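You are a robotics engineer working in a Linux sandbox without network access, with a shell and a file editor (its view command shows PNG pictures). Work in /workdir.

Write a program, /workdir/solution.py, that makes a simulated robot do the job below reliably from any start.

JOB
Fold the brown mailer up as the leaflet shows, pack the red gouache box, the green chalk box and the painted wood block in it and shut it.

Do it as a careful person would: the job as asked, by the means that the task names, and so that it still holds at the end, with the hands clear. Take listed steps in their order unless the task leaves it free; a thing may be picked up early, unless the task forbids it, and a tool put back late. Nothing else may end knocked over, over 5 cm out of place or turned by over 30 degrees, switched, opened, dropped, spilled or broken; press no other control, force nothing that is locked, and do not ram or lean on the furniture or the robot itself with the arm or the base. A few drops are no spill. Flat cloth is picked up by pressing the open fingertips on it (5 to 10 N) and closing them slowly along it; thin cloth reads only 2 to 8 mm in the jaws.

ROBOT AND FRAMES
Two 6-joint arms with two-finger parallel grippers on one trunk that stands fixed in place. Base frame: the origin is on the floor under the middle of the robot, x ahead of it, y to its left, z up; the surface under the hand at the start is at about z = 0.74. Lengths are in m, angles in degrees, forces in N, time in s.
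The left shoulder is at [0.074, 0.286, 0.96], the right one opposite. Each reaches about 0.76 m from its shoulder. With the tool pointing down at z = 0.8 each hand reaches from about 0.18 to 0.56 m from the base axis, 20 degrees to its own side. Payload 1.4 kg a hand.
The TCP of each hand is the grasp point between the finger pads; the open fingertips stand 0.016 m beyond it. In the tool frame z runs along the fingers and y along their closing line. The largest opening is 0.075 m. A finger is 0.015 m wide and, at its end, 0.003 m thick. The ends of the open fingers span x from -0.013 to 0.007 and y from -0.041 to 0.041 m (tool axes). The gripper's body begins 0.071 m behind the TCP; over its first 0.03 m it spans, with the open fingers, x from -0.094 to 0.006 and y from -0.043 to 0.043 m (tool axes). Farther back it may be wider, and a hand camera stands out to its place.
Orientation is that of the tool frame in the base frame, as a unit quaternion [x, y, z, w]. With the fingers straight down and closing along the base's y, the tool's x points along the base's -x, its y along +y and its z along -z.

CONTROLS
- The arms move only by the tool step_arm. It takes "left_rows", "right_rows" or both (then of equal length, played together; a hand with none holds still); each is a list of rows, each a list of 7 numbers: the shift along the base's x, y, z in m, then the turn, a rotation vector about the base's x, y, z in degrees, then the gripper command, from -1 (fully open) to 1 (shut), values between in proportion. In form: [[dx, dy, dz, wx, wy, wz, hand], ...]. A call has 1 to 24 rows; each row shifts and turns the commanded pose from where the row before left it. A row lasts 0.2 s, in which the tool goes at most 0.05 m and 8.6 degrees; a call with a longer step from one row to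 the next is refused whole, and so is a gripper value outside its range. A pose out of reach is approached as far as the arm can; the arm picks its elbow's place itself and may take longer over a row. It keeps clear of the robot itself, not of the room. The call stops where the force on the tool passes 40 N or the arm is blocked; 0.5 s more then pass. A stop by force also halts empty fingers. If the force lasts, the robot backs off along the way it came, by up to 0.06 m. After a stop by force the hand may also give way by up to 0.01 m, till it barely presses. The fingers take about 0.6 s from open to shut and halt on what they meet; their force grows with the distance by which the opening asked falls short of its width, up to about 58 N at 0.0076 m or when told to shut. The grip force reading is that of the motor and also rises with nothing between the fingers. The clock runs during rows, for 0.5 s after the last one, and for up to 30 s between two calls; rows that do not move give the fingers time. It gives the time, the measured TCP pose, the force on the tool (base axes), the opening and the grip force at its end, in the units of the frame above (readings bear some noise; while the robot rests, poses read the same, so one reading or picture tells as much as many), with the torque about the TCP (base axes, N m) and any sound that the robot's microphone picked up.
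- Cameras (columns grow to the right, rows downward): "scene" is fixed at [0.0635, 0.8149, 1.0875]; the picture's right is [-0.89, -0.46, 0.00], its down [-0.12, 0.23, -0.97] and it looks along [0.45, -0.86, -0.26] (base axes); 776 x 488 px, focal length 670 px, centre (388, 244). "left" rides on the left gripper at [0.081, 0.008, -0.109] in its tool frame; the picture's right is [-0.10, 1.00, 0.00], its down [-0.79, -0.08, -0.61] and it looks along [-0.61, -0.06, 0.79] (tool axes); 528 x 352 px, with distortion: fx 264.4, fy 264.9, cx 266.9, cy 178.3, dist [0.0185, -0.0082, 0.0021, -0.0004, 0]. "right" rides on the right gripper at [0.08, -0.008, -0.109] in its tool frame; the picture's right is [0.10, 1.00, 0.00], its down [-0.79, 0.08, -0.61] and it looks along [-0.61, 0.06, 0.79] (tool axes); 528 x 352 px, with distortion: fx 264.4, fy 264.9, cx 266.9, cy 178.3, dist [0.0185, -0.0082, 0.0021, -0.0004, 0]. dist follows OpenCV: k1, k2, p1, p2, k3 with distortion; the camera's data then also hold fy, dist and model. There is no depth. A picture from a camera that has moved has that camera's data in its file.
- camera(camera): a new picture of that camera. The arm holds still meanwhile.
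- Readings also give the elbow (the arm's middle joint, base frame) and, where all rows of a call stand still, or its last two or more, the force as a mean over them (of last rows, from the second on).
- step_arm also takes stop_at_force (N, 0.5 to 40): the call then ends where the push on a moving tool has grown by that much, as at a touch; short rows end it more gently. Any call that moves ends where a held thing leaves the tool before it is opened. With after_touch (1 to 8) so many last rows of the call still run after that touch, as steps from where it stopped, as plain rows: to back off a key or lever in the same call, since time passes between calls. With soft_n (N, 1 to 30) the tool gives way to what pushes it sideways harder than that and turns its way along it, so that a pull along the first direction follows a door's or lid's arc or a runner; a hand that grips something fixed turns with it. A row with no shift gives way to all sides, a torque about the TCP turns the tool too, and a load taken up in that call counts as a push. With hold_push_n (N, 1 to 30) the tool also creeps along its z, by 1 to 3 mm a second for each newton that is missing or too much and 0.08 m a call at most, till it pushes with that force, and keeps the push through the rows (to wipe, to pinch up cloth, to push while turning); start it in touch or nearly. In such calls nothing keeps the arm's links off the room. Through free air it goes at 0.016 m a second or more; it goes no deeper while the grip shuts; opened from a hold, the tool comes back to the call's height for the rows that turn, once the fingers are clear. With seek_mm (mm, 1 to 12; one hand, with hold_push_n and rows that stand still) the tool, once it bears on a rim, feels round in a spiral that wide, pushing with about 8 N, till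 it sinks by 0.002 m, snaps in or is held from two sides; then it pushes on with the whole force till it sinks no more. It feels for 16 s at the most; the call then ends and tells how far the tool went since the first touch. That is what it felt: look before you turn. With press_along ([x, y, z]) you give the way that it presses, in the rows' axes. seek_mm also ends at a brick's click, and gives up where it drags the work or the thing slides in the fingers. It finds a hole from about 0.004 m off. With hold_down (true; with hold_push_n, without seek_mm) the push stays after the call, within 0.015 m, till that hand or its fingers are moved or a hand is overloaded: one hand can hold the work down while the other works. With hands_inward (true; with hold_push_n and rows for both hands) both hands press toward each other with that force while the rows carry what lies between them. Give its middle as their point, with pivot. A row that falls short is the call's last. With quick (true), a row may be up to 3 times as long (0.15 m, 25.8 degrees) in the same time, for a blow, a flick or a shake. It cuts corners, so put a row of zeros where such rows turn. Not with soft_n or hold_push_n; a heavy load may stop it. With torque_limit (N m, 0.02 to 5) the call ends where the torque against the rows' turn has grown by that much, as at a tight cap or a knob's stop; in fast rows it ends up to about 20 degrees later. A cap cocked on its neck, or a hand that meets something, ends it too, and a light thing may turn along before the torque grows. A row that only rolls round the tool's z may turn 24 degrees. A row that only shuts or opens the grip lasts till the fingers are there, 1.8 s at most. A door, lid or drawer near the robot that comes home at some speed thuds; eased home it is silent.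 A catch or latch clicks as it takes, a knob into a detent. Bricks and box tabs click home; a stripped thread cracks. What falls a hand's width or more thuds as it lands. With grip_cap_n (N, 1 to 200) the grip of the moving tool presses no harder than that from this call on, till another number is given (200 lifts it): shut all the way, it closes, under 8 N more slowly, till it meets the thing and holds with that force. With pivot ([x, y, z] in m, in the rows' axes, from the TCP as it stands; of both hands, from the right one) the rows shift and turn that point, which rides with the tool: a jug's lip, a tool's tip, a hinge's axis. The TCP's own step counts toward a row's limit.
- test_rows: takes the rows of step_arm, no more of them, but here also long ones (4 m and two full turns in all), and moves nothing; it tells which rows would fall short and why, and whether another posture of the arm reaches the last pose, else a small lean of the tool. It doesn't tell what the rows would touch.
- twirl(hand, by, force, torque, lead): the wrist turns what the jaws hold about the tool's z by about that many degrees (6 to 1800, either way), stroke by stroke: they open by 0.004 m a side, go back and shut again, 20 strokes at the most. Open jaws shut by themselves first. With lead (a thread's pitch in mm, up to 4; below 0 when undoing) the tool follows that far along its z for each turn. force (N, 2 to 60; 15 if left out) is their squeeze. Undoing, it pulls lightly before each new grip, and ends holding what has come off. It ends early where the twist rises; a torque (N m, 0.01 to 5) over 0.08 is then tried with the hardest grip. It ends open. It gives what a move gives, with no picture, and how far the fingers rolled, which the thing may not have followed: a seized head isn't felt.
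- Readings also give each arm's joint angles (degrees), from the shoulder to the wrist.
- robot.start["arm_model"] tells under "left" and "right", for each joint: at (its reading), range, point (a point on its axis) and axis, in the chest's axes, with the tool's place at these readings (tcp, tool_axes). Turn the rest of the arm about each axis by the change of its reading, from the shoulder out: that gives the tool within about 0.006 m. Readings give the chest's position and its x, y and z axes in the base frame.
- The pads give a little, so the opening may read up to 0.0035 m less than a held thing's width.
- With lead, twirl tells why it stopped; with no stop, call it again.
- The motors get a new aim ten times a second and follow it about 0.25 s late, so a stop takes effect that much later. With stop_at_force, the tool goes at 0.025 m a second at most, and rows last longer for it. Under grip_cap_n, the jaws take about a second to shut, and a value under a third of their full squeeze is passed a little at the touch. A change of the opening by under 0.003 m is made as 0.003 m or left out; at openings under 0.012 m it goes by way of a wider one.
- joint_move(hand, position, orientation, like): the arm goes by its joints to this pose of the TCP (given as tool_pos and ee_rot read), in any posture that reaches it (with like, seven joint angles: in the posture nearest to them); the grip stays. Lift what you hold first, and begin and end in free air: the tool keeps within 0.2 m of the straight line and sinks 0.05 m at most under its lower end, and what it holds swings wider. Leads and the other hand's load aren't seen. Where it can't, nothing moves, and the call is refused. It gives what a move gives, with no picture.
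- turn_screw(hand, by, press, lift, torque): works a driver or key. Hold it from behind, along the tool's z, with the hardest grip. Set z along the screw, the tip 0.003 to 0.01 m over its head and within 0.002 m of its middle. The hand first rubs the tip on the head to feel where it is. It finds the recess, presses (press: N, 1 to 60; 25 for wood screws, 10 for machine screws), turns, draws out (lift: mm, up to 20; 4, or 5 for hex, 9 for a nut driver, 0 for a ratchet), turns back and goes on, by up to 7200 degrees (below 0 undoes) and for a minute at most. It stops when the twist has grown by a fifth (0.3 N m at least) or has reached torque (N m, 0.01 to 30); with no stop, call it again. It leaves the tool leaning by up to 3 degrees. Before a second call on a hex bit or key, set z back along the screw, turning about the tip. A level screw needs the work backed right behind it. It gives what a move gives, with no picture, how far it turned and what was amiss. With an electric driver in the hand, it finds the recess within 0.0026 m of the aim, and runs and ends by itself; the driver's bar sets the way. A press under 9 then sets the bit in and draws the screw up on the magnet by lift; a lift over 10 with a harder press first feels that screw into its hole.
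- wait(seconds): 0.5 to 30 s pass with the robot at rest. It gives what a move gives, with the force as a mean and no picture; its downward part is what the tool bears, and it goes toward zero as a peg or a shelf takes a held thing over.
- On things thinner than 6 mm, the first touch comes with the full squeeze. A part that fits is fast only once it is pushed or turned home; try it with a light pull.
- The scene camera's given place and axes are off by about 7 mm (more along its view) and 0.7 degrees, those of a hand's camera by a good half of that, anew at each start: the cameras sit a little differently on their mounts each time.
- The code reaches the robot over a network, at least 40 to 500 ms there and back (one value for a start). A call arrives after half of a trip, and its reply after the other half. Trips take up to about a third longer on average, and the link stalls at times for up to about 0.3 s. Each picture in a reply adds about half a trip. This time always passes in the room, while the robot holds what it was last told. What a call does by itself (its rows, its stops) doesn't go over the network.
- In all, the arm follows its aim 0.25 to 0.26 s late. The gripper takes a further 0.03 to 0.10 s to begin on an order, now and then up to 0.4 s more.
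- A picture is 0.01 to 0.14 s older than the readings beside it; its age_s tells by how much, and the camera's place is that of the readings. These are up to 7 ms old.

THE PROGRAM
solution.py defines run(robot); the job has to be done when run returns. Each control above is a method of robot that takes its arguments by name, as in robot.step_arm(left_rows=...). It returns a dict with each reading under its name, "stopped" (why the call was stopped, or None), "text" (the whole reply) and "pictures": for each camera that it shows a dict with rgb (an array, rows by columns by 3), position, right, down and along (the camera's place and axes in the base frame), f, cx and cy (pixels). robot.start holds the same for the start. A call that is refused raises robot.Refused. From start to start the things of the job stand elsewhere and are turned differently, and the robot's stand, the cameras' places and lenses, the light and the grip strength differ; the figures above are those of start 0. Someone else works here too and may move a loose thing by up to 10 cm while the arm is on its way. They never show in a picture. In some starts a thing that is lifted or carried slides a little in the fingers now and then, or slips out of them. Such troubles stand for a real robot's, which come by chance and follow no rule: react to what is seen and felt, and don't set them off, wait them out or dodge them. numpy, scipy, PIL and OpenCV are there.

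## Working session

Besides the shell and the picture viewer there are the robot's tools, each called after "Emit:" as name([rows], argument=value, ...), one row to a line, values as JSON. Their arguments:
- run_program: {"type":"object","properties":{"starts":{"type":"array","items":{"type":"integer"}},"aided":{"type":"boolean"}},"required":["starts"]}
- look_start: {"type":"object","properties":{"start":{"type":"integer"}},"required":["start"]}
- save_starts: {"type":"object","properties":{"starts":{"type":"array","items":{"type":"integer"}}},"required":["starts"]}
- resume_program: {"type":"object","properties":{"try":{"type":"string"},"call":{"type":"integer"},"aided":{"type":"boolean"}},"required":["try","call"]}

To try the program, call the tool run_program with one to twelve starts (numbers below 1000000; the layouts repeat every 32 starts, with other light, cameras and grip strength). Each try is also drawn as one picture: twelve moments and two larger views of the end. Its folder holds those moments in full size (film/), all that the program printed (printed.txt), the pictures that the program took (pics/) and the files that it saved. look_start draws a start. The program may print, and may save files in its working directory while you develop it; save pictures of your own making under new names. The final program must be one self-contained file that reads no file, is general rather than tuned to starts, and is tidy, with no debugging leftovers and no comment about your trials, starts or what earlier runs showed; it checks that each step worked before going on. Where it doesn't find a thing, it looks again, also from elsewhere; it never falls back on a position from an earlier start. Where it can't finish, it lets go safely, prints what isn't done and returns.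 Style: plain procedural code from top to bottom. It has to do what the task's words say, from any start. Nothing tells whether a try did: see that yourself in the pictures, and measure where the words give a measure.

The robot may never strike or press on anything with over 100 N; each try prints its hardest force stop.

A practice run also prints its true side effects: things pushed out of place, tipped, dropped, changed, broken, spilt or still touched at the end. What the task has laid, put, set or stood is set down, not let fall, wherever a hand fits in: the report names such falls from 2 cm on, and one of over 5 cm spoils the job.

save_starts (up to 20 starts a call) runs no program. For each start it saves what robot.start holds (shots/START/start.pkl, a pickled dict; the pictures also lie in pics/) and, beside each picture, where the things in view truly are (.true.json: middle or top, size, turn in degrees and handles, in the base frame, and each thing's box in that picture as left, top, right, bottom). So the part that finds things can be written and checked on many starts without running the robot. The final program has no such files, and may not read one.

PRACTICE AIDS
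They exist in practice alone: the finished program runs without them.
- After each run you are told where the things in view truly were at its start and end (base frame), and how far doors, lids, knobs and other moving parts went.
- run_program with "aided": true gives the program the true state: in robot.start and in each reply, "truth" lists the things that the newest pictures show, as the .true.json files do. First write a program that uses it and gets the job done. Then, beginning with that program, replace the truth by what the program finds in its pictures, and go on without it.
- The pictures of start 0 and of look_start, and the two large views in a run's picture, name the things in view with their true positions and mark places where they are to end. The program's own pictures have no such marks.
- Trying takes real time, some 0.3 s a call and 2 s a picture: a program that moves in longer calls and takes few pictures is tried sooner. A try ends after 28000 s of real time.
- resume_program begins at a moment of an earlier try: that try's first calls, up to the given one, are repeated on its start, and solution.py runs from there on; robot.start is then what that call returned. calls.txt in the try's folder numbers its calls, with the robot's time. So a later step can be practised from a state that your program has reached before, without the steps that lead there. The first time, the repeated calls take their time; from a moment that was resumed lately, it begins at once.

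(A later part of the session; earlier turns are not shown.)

Emit:
resume_program(try="runs/020_start15", call=69, aided=true)

```text
start 15: the program ran to its end; ended at 153 s after 25 calls; force stops 0; side effects: order box is still touched; picture: runs/024_start15/film.png
truly, at the start (base frame, m): brown mailer middle [0.4, -0.052, 0.741], turned -86.0 degrees; red gouache box middle [0.382, -0.353, 0.748], turned -162.0 degrees; brown mailer inside top [0.404, -0.051, 0.743], turned -86.0 degrees; green chalk box middle [0.55, -0.374, 0.748], turned -155.0 degrees; painted wood block middle [0.47, 0.342, 0.748], turned 14.0 degrees; brown mailer left front ear middle [0.303, 0.055, 0.741], turned to -0.0 degrees (shut 90.0, open 0.0); brown mailer left outer wall middle [0.391, 0.074, 0.741], turned to -0.0 degrees (shut 90.0, open 0.0); brown mailer left wall top middle [0.389, 0.111, 0.741], turned to 0.0 degrees (shut 90.0, open 0.0); brown mailer left inner wall middle [0.386, 0.149, 0.741], turned to 0.0 degrees (shut 90.0, open 0.0); brown mailer front wall middle [0.309, -0.058, 0.741], turned to 0.0 degrees (shut 90.0, open 0.0); brown mailer left back ear middle [0.482, 0.067, 0.741], turned to 0.0 degrees (shut 90.0, open 0.0); brown mailer right front ear middle [0.318, -0.17, 0.741], turned to -0.0 degrees (shut 90.0, open 0.0); brown mailer back wall middle [0.491, -0.045, 0.741], turned to -0.0 degrees (shut 90.0, open 0.0); brown mailer right outer wall middle [0.408, -0.177, 0.741], turned to -0.0 degrees (shut 90.0, open 0.0); brown mailer left lid wing middle [0.573, 0.065, 0.741], turned to 0.0 degrees (shut 90.0, open 0.0); brown mailer right wall top middle [0.411, -0.215, 0.741], turned to 0.0 degrees (shut 90.0, open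 0.0)
truly, at the end (base frame, m): brown mailer middle [0.401, -0.053, 0.741], turned -1.0 degrees; red gouache box middle [0.382, -0.353, 0.748], turned -162.0 degrees; brown mailer inside top [0.401, -0.049, 0.743], turned -1.0 degrees; green chalk box middle [0.55, -0.374, 0.748], turned -155.0 degrees; painted wood block middle [0.47, 0.342, 0.748], turned 14.0 degrees; brown mailer back wall middle [0.403, 0.038, 0.742], turned to 0.0 degrees (shut 90.0, open 0.0); brown mailer front wall middle [0.399, -0.144, 0.746], turned to 7.4 degrees (shut 90.0, open 0.0); brown mailer right front ear middle [0.512, -0.145, 0.746], turned to -0.0 degrees (shut 90.0, open 0.0); brown mailer right back ear middle [0.516, 0.034, 0.742], turned to 0.0 degrees (shut 90.0, open 0.0); brown mailer right outer wall middle [0.527, -0.056, 0.742], turned to 0.0 degrees (shut 90.0, open 0.0); brown mailer left back ear middle [0.29, 0.039, 0.742], turned to 0.0 degrees (shut 90.0, open 0.0); brown mailer lid middle [0.405, 0.127, 0.742], turned to -0.0 degrees (shut 90.0, open 0.0); brown mailer left front ear middle [0.287, -0.14, 0.746], turned to 0.0 degrees (shut 90.0, open 0.0); brown mailer left outer wall middle [0.276, -0.051, 0.742], turned to 0.1 degrees (shut 90.0, open 0.0); brown mailer right wall top middle [0.565, -0.057, 0.742], turned to -0.0 degrees (shut 90.0, open 0.0); brown mailer right lid wing middle [0.51, 0.125, 0.742], turned to 0.0 degrees (shut 90.0, open 0.0)
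truly, parts that move: brown mailer left front ear turns from 90 (shut) to 0 (open) degrees: -0 at the start, -0 to -0 on the way, 0 at the end; brown mailer left outer wall turns from 90 (shut) to 0 (open) degrees: -0 at the start, -0 to 0.1 on the way, 0.1 at the end; brown mailer left wall top turns from 90 (shut) to 0 (open) degrees: 0 at the start, 0 to 0 on the way, -0 at the end; brown mailer left inner wall turns from 90 (shut) to 0 (open) degrees: 0 at the start, 0 to 0 on the way, -0 at the end; brown mailer front wall turns from 90 (shut) to 0 (open) degrees: 0 at the start, 0 to 21.8 on the way, 7.4 at the end; brown mailer left back ear turns from 90 (shut) to 0 (open) degrees: 0 at the start, 0 to 0 on the way, 0 at the end; brown mailer right front ear turns from 90 (shut) to 0 (open) degrees: -0 at the start, -0 to -0 on the way, -0 at the end; brown mailer back wall turns from 90 (shut) to 0 (open) degrees: -0 at the start, -0 to 0.3 on the way, 0 at the end
```

```bash
cd /workdir && ./last 200
```

```text
/workdir/runs/024_start15
 70 100 hold   l e(1,1,-4) w1 F(0,3,18) g0 box(-2,-4,0)
-- 8 60 4 8 1 0 0 4
 71 105 push   r e(-2,-3,0) w1 F(-4,9,6) g60
 72 107 14     r e(-2,-2,-7) w1 F(-3,10,-1) g60 F=8
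 73 108 28     r e(-2,0,-7) w1 F(-3,10,2) g60 F=22
-- 8 60 4 8 0 0 0 4
 75 114 push   r e(0,-3,-1) w1 F(-2,9,6) g60 F=5
 76 116 14     r e(0,-3,-9) w1 F(1,7,-2) g60 F=12
 77 117 28     r e(0,1,-16) w1 F(1,8,-2) g60 F=19
-- 8 60 4 8 0 12 8 4
 79 122 push   r e(-2,-2,0) w1 F(-3,8,6) g60 F=6
 80 124 14     r e(-1,-2,-8) w0 F(1,6,-2) g60 F=13
 81 126 28     r e(-2,1,-14) w1 F(2,7,-3) g60 F=21
-- 0 0 4 8 0 0 0 4
 83 131 push   r e(-2,-2,-1) w1 F(-2,9,5) g0 F=6
 84 133 14     r e(-2,-1,-10) w1 F(1,6,-2) g0 F=12
 85 134 28     r e(-2,2,-16) w1 F(1,8,-2) g0 F=21
-- 15 38 4 13 0 0 0 4
 87 140 push   r e(0,-6,0) w2 F(-4,14,6) g39 F=6
 88 142 14     r e(0,-6,-7) w2 F(0,12,-1) g39 F=14
 89 143 28     r e(0,-1,-15) w1 F(0,11,0) g39 F=20
-- 8 60 12 10 0 12 8 2
 91 149 push   r e(-1,8,-2) w3 F(-3,10,16) g61 F=7
 92 150 14     r e(-1,-4,-7) w0 F(-1,7,-3) g61 F=14
 93 151 28     r e(-1,-1,-15) w0 F(1,8,-2) g61 F=22
 94 153 end    F=7
```

```bash
cd /workdir && ls && wc -l motion.py vision.py steps.py sim.py devrun.py
```

```text
__pycache__
acts.py
avg.py
cal1.py
cal10.py
cal2.py
cal3.py
cal4.py
cal5.py
cal6.py
cal7.py
cal8.py
cal9.py
cal_obs.pkl
col.py
dev.py
devrun.py
dry.py
env.py
fing.py
fing2.py
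fit0.py
geo.py
k1.py
kin0.py
lag.py
last
loc.py
motion.py
pics
plot.py
rect.py
runs
sheet.py
shots
sim.py
solution.py
start0
states
steps.py
t1.py
t2.py
t3.py
t4.py
t5.py
v
vision.py
  176 motion.py
  286 vision.py
  219 steps.py
  224 sim.py
   91 devrun.py
  996 total
```

```bash
cd /workdir && cat motion.py && cat steps.py
```

```text
import numpy as np
from scipy.spatial.transform import Rotation

HANDS = {1: 'left', -1: 'right'}       # a hand is named by the sign of y on its side
TABLE = 740.0
FINGER_TIP = 16.0
OPEN = 75.0
LIMITS = np.array([[-148, 173], [-88, 118], [2, 175], [-88, 88], [2, 178], [-118, 118.0]])
STIFFNESS = np.array([80, 80, 80, 10, 10, 10.0])
FRICTION_LAG = np.array([0.3, 1.45, 1.0, 1.7, 1.5, 1.8])
FLANGE = np.array([[0, 0, 1.0], [0, 1, 0], [-1, 0, 0]])
DOWN = np.diag([-1.0, 1, -1])
state = {}


class Trouble(Exception):
    pass


def sin(angle):
    return np.sin(np.radians(angle))


def cos(angle):
    return np.cos(np.radians(angle))


def rot_x(angle):
    c, s = cos(angle), sin(angle)
    return np.array([[1, 0, 0], [0, c, -s], [0, s, c]])


def rot_y(angle):
    c, s = cos(angle), sin(angle)
    return np.array([[c, 0, s], [0, 1, 0], [-s, 0, c]])


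def rot_z(angle):
    c, s = cos(angle), sin(angle)
    return np.array([[c, -s, 0], [s, c, 0], [0, 0, 1]])


def turn_vector(rot):
    return Rotation.from_matrix(rot).as_rotvec(degrees=True)


def turn_matrix(vector):
    return Rotation.from_rotvec(vector, degrees=True).as_matrix()


def wrap(angle, period=360):
    return (angle + period / 2) % period - period / 2


def forward(hand, q):
    rot = rot_z(-hand * q[0])
    pos = np.array([60, 300 * hand, 960.0]) + rot @ [20, 0, 0]
    rot = rot @ rot_y(q[1])
    pos = pos + rot @ [0, 0, 264]
    rot = rot @ rot_y(q[2] - 90)
    pos = pos + rot @ [245, 0, 60]
    rot = rot @ rot_y(q[3])
    pos = pos + rot @ [74, 0, 0]
    rot = rot @ rot_z(hand * (q[4] - 90)) @ rot_x(-hand * q[5])
    return pos + rot @ [166.3, 0, -44], rot @ FLANGE


def inverse(hand, pos, rot):
    wrist = pos - 166.3 * rot[:, 2] - 44 * rot[:, 0] - [60, 300 * hand, 960]
    azimuth = np.degrees(np.arctan2(wrist[1], wrist[0]))
    m = rot_z(-azimuth) @ rot @ FLANGE.T
    pitch, yaw, roll = np.degrees([np.arctan2(-m[2, 0], m[0, 0]), np.arcsin(m[1, 0]), np.arctan2(-m[1, 2], m[1, 1])])
    out, up = np.hypot(wrist[0], wrist[1]) - 20 - 74 * cos(pitch), wrist[2] + 74 * sin(pitch)
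    span, forearm = np.hypot(out, up), np.hypot(245, 60)
    rise = np.arctan2(up, out) + np.arccos(min(1, (264 ** 2 + span ** 2 - forearm ** 2) / (528 * span)))
    dip = np.degrees(np.arctan2(60, 245) - np.arctan2(up - 264 * np.sin(rise), out - 264 * np.cos(rise)))
    rise = np.degrees(rise)
    q = np.array([-hand * azimuth, 90 - rise, dip + rise, pitch - dip, 90 + hand * yaw, -hand * roll])
    return q, min((q - LIMITS[:, 0]).min(), (LIMITS[:, 1] - q).min(), 264 + forearm - span)


def tip_of(hand, q):
    pos, rot = forward(hand, q)
    return pos + FINGER_TIP * rot[:, 2], rot


def reading(hand, name):
    return np.array(state['reply'][HANDS[hand] + '_' + name])


def read_pose(hand):
    return 1000 * reading(hand, 'tool_pos'), Rotation.from_quat(reading(hand, 'ee_rot')).as_matrix()


def read_joints(hand):
    return inverse(hand, *read_pose(hand))[0]


def true_tip(hand, q):
    at, rot = tip_of(hand, q + state[hand]['offsets'])
    return at + state[hand]['shift'], rot


def read_tip(hand):
    return true_tip(hand, read_joints(hand))


def read_gap(hand):
    return 1000 * float(reading(hand, 'finger_gap'))


def start_from_readings(hand):
    arm = state[hand]
    at, rot = read_tip(hand)
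    arm.update(command=read_pose(hand), joints=read_joints(hand), heading=np.zeros(6))
    arm['aim'] = dict(at=at, rot=rot, gap=arm['aim']['gap'] if 'aim' in arm else read_gap(hand), push=np.zeros(3))


def path(hand, keys):
    points = [state[hand]['aim']]
    for key in keys:
        first = points[-1]
        last = {name: np.asarray(key.get(name, first[name]), float) for name in first}
        turn = turn_vector(last['rot'] @ first['rot'].T)
        rows = int(np.ceil(max(np.linalg.norm(last['at'] - first['at']) / key.get('step', 35), np.linalg.norm(turn) / 7,
                               abs(last['gap'] - first['gap']) / 25, key.get('rows', 1))))
        for t in np.arange(1, rows + 1) / rows:
            point = {name: first[name] + t * (last[name] - first[name]) for name in ('at', 'gap', 'push')}
            points.append(dict(point, rot=turn_matrix(t * turn) @ first['rot']))
    return points[1:]


def command_for(hand, point):
    arm = state[hand]
    q, margin = inverse(hand, point['at'] - arm['shift'] - FINGER_TIP * point['rot'][:, 2], point['rot'])
    if margin < 0:
        raise Trouble('a place is out of reach of the %s arm %s %s %s' % (HANDS[hand], point['at'].round(), q.round(), margin))
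    state['margin'] = min(state.get('margin', 99), margin)
    levers = np.array([tip_of(hand, q + 0.01 * axis)[0] - tip_of(hand, q)[0] for axis in np.eye(6)]) / np.radians(0.01) / 1000
    q = q - arm['offsets']
    arm['heading'] = np.clip(arm['heading'] + (q - arm['joints']) / 0.25, -1, 1)
    arm['joints'], arm['aim'] = q, point
    return forward(hand, q + FRICTION_LAG * arm['heading'] + np.degrees(levers @ point['push'] / STIFFNESS))


def move_both(keys, **options):
    poses = {}
    for hand in keys:
        arm = state[hand]
        poses[hand] = [(*arm['command'], arm['aim']['gap'])]
        poses[hand] += [(*command_for(hand, point), point['gap']) for point in path(hand, keys[hand])]
        arm['command'] = poses[hand][-1][:2]
    rows = {hand: [] for hand in keys}
    for i in range(1, max(map(len, poses.values()))):
        steps = {}
        for hand, p in poses.items():
            a, b = p[min(i - 1, len(p) - 1)], p[min(i, len(p) - 1)]
            steps[hand] = (b[0] - a[0]) / 1000, turn_vector(b[1] @ a[1].T), np.clip(1 - 2 * b[2] / OPEN, -1, 1)
        parts = int(max(max(np.linalg.norm(shift) / 0.049, np.linalg.norm(turn) / 8.5) for shift, turn, _ in steps.values())) + 1
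        for hand, (shift, turn, grip) in steps.items():
            rows[hand] += [np.r_[shift / parts, turn / parts, grip].tolist()] * parts
    for i in range(0, len(rows[hand]), 24):
        reply = state['robot'].step_arm(**{HANDS[h] + '_rows': rows[h][i:i + 24] for h in rows}, **options)
        state['reply'] = reply
        if reply['stopped'] or 'out of reach' in reply['text']:
            for hand in keys:
                start_from_readings(hand)
            raise Trouble('a move was cut short: ' + reply['text'])


def move(hand, *keys, **options):
    move_both({hand: keys}, **options)


def pause(seconds):
    state['reply'] = state['robot'].wait(seconds=seconds)
from vision import *
def note(tag, hand=None): pass


def place(hand, ahead, out, up):
    """Point given from the middle of the base panel: away from the robot, towards the hand's side, above the table."""
    x, y, yaw = state[hand].get('box', state['box'])
    return np.array([x, y, TABLE]) + rot_z(wrap(yaw, 90)) @ [ahead, hand * out, up]


def tool_axes(hand, lean, pitch=0, spin=0):
    """The body leans out to the hand's side by lean and back to the robot by pitch; spin turns the camera inwards."""
    return rot_x(-hand * lean) @ rot_y(-pitch) @ rot_z(hand * spin) @ DOWN


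def key(hand, ahead, out, up, lean, pitch=0, spin=0, gap=0, finger=0, push=(0, 0, 0), **pace):
    """finger 1: the point is the tip of the outer finger, -1: of the inner one. push: ahead, out, up."""
    rot = rot_z(wrap(state[hand].get('box', state['box'])[2], 90)) @ tool_axes(hand, lean, pitch, spin)
    at = place(hand, ahead, out, up) - finger * hand * max(gap, 0) / 2 * rot[:, 1]
    return dict(at=at, rot=rot, gap=gap, push=place(hand, *push) - place(hand, 0, 0, 0), **pace)


def rise(hand, up=150):
    at = state[hand]['aim']['at']
    return [dict(push=np.zeros(3), at=at + [0, 0, 6]), dict(at=[at[0], at[1], max(TABLE + up, at[2] + 6)])]


def look_with_both(x, y, out, up, lean, pitch, spin, gap=OPEN):
    move_both({hand: [dict(at=[x, y + hand * out, TABLE + up], rot=tool_axes(hand, lean, pitch, spin), gap=gap)] for hand in HANDS})
    return [take_picture(hand) for hand in HANDS]


def survey():
    """Finds the blank and calibrates both arms on its outline."""
    best = {hand: (0, None, None) for hand in HANDS}
    for view in [(340, 40, 190, 200, 0, 0, -50), (380, 40, 260, 190, 0, 0, -85), (310, 40, 150, 200, 0, 0, 0)]:
        for picture in look_with_both(*view):
            score, pose = search_blank(picture)
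            if score > best[picture['hand']][0]:
                best[picture['hand']] = score, picture, pose
        if min(score for score, *_ in best.values()) > 0.5:
            break
    if min(score for score, *_ in best.values()) < 0.35:
        raise Trouble('the flat mailer was not found')
    views = [best[hand][1:] for hand in HANDS]
    pose = views[0][1]
    middle = pose[:2] + rot_z(pose[2])[:2, 1] * 60
    x, y = np.clip(middle[0], 370, 420), np.clip(middle[1], -30, 90)
    for ahead, *view in [(-30, 120, 130, 35, 0, 0, 40), (20, 150, 130, 10, -5, -70, 0), (-40, 110, 110, 15, 15, -25, 20),
                         (10, 110, 110, 45, -10, 20, 60), (-30, 110, 60, 40, 5, -10, 0), (30, 170, 70, 5, 20, -80, 0),
                         (20, 130, 170, 20, 10, -45, 75), (-20, 190, 60, 0, 0, -20, 30), (-10, 150, 90, 15, -5, -40, 0)]:
        views += [(picture, None) for picture in look_with_both(x + ahead, y, *view)]
    wide = look_with_both(330, 40, 190, 200, 0, 0, 60)
    x, errors = calibrate(views, pose)
    state['box'] = x[:3]
    for hand in HANDS:
        arm = state[hand]
        arm['aim']['at'], arm['aim']['rot'] = true_tip(hand, arm['joints'])
    state['dev'] = views, wide, x, errors
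    state['free'] = table_seen([picture for picture, _ in views] + wide) | (footprint(state['box']) > 0)


def room_ahead():
    """How far the table is free in front of the robot."""
    blocked = cv2.morphologyEx(np.uint8(~state['free']), cv2.MORPH_OPEN, np.ones((15, 15))) > 0
    x, y, _ = np.moveaxis(map_points(), -1, 0)
    return x[blocked & (x > 560) & (abs(y - 20) < 170)].min(initial=800)


def look_at_blank(guess):
    middle = guess[:2] + rot_z(guess[2])[:2, 1] * 60
    pictures = look_with_both(np.clip(middle[0] - 50, 310, 400), np.clip(middle[1], -30, 90), 130, 190, 5, 0, -20, 0)
    pose, _, agreeing = fit_mailer(pictures, guess, {}, reaches=(30, 20, 12, 6, 3), doubt=(40, 40, 15))
    if agreeing < 150:
        pose, _, agreeing = fit_mailer(pictures, max(map(search_blank, pictures), key=lambda match: match[0])[1], {})
    if agreeing < 100:
        raise Trouble('the flat mailer was lost from sight')
    state['box'] = pose
    state['agree'] = agreeing


def on_blank(pose, points):
    return np.asarray(points) @ rot_z(pose[2])[:2, :2].T + pose[:2]


def drag_blank(poses):
    """Two fingertips press on the blank, far apart, and take it through these poses."""
    spots = np.array([(side * u, v) for side in (1, -1) for u, v in [(113, -90), (113, 90), (108, 185), (125, 0), (200, 0)]])
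    tracks = np.array([on_blank(pose, spots) for pose in poses])
    apart = tracks[:, :, None] - tracks[:, None]
    cost = {hand: (np.maximum(240 - tracks[..., 0], 0) + np.maximum(np.hypot(tracks[..., 0] - 60, tracks[..., 1] - 300 * hand) - 510, 0)).max(0) for hand in HANDS}
    merit = np.minimum(apart[..., 1].min(0), 260) - 4 * (cost[1][:, None] + cost[-1])
    chosen = dict(zip(HANDS, np.unravel_index(merit.argmax(), merit.shape)))

    print(spots[chosen[1]], spots[chosen[-1]])
    def touch(hand, i, up, force=0, pull=(0, 0), **pace):
        x, y = tracks[i, chosen[hand]]
        rot = tool_axes(hand, np.clip(22 - hand * y / 12, 0, 25), np.clip((x - 330) / 8, 0, 25), np.clip(x - 340, -70, 0))
        return dict(at=[x, y, TABLE + up], rot=rot, gap=0, push=[*pull, -force], **pace)

    def pulling(hand, i):
        way = tracks[i, chosen[hand]] - tracks[i - 1, chosen[hand]]
        return touch(hand, i, CARD, 5, friction[hand] * way / (np.linalg.norm(way) + 0.3) + extra[hand])

    move_both({hand: [touch(hand, 0, 70), touch(hand, 0, 25), touch(hand, 0, 12, rows=2), touch(hand, 0, CARD, step=3), touch(hand, 0, CARD, 5, rows=3)] for hand in HANDS})
    note('press', 2)
    friction, extra = {hand: 2.5 for hand in HANDS}, {hand: np.zeros(2) for hand in HANDS}
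    for part in np.array_split(np.arange(1, len(poses)), 3) + [[-1, -1]]:
        move_both({hand: [pulling(hand, i) for i in part] for hand in HANDS})
        note('drag', 2)
        for hand in HANDS:
            extra[hand] = np.clip(extra[hand] + 0.12 * (state[hand]['aim']['at'] - read_tip(hand)[0])[:2], -3, 3)
    move_both({hand: [touch(hand, -1, CARD, 3, rows=2), touch(hand, -1, 10), touch(hand, -1, 70)] for hand in HANDS})


def turn_blank():
    """Lays the blank crosswise, with the lid before one hand and the front wall before the other."""
    far = room_ahead() - 15
    state['lid_hand'] = hand = 1 if cos(state['box'][2]) > 0 else -1
    goal = np.array([np.clip(far - 245, 355, 400), 20 - 70 * hand, 90 - 90 * hand])
    corners = np.vstack(CORNERS)[:, :2]
    print('far', far, 'goal', goal)
    for _ in range(6):
        pose = state['box']
        change = np.r_[goal[:2] - pose[:2], wrap(goal[2] - pose[2])]
        if abs(change[2]) < 4 and np.hypot(*change[:2]) < 15:
            return
        change /= np.ceil(max(abs(change[2]) / 50, np.hypot(*change[:2]) / 130))
        poses = pose + np.outer(np.linspace(0, 1, 4 + int(max(abs(change[2]) / 3, np.hypot(*change[:2]) / 8))), change)
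        for later in poses[1:]:
            later[0] -= max(0, on_blank(later, corners)[:, 0].max() - max(far, on_blank(pose, corners)[:, 0].max()))
        drag_blank(poses)
        look_at_blank(poses[-1])
        note('seen')
        print('   wanted', poses[-1], 'got', state['box'], state['agree'])
    raise Trouble('the flat mailer would not turn')


def hold(hand, ahead, out, lean, pitch=0, force=12, over=110):
    k = lambda up, **more: key(hand, ahead, out, up, lean, pitch, **more)
    return [k(over), k(25), k(12, rows=2), k(CARD, step=3), k(CARD, push=(0, 0, -force), rows=3)]


def lift_edge(hand, ahead, hinge, length, tops=(36, 54)):
    """Presses a fingertip against the edge of a flat flap and takes it up, so that it stays off the table."""
    edge = hinge + length
    k = lambda out, up, **more: key(hand, ahead, out, up, 25, gap=26, finger=1, **more)
    arc = lambda a, r, f=0, **more: k(hinge + r * cos(a), r * sin(a), push=(0, -f * cos(a), 1.5 - f * sin(a)), **more)
    for top in tops:
        move(hand, k(edge + 12, 45), k(edge + 12, 16), k(edge + 12, 7, rows=2), k(edge + 12, 0, step=3), k(edge + 12, 0, push=(0, 0, -1), rows=2),
             k(edge, 0, push=(0, -2, -1), step=3), k(edge, 0, push=(0, -7, -1), rows=4))
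        note('push', hand)
        move(hand, arc(1, length, 7, rows=4), arc(6, length, 7, rows=3))
        note('6', hand)
        for a in range(12, top + 1, 6):
            move(hand, arc(a, length, 7 - a / 15, rows=2))
            note(str(a), hand)
        move(hand, arc(top, length, rows=2), arc(top - 10, length + 12, rows=2))
    move(hand, k(edge + 20, 35))
    note('set', hand)


def on_wall(hand, ahead, angle, lean, reach=52, **more):
    """Shut fingertips on the outside of the front or back wall as it stands at this angle."""
    return key(hand, ahead, 56.5 + reach * cos(angle) + 3 * sin(angle), 1.5 + reach * sin(angle) - 3 * cos(angle), lean, **more)


def overfold_wall(hand, ahead, first, angle):
    push = lambda a: np.interp(a, [30, 140], [0, 3]) * np.array([0, -sin(a), cos(a)])
    move(hand, *[on_wall(hand, ahead, a, min(48, 48 - (a - 80) * 0.35), push=push(a)) for a in np.linspace(first, angle, 12)])
    note('over', hand)
    pause(6)
    move(hand, *[on_wall(hand, ahead, a, 48 - (a - 60) * 0.25) for a in np.linspace(angle, 60, 5)[1:]])


def front_wall(hand, angle=148):
    move(-hand, *hold(-hand, 10, 40, 40))
    note('hold', -hand)
    lift_edge(hand, 25, 56.5, 68.5)
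    move(hand, key(hand, 10, 145, 25, 48), key(hand, 10, 140, 9, 48), on_wall(hand, 10, 12, 48, 58, rows=2))
    overfold_wall(hand, 10, 25, angle)
    move(hand, key(hand, 10, 110, 110, 30))
    note('free', hand)
    move(-hand, *rise(-hand, 100), key(-hand, 0, 320, 100, 20))


def back_wall(hand, angle=148):
    move(-hand, key(-hand, 0, 0, 120, 30), *hold(-hand, -20, -170, 35))
    note('hold', -hand)
    lift_edge(hand, 0, 235.3, 63.7)
    move(-hand, *rise(-hand, 40), *hold(-hand, 0, 10, 22, over=60))

    def holding_tuck(back, lid, slope, gap=0, beyond=0, pull=0, **more):
        out = 56.5 + 69.2 * cos(back) + 109.6 * cos(back + lid) + (44 + beyond) * cos(slope)
        up = 1.5 + 69.2 * sin(back) + 109.6 * sin(back + lid) + (44 + beyond) * sin(slope)
        return key(hand, 0, out, up, 90 - slope, 20, gap=gap, push=(0, pull * cos(back + lid), pull * sin(back + lid)), **more)

    def bending(first, last, count):
        return [holding_tuck(*shape[:3], pull=shape[3]) for shape in np.linspace(first, last, count + 1)[1:]]

    under = lambda out, up, **more: key(hand, 0, out, up, 48, 20, gap=60, finger=1, **more)
    move(hand, under(345, 40), under(335, 8), under(288, 8, step=12), holding_tuck(0, 0, 42, rows=6), grip_cap_n=25)
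    note('pinch', hand)
    move(hand, *bending((0, 0, 42, 2), (85, 0, 72, 2), 16))
    note('up', hand)
    move(hand, *bending((85, 0, 72, 2), (28, 0, 25, 1), 10))
    note('down', hand)
    move(hand, *bending((28, 0, 25, 0), (65, -45, 25, -2), 6))
    note('flip', hand)
    move(hand, *bending((65, -45, 25, -2), (110, -65, 50, -3), 8))
    note('110', hand)
    move(hand, *bending((110, -65, 50, -3), (angle, -78, 70, -4), 8))
    note('over', hand)
    pause(6)
    move(hand, *bending((angle, -78, 70, -4), (95, -30, 70, 0), 8))
    note('back', hand)
    move(hand, holding_tuck(95, -30, 70, 30, rows=3), holding_tuck(95, -30, 70, 30, 45), key(hand, -10, 260, 200, 30, 20))
    note('free', hand)
    move(-hand, *rise(-hand, 120))
```

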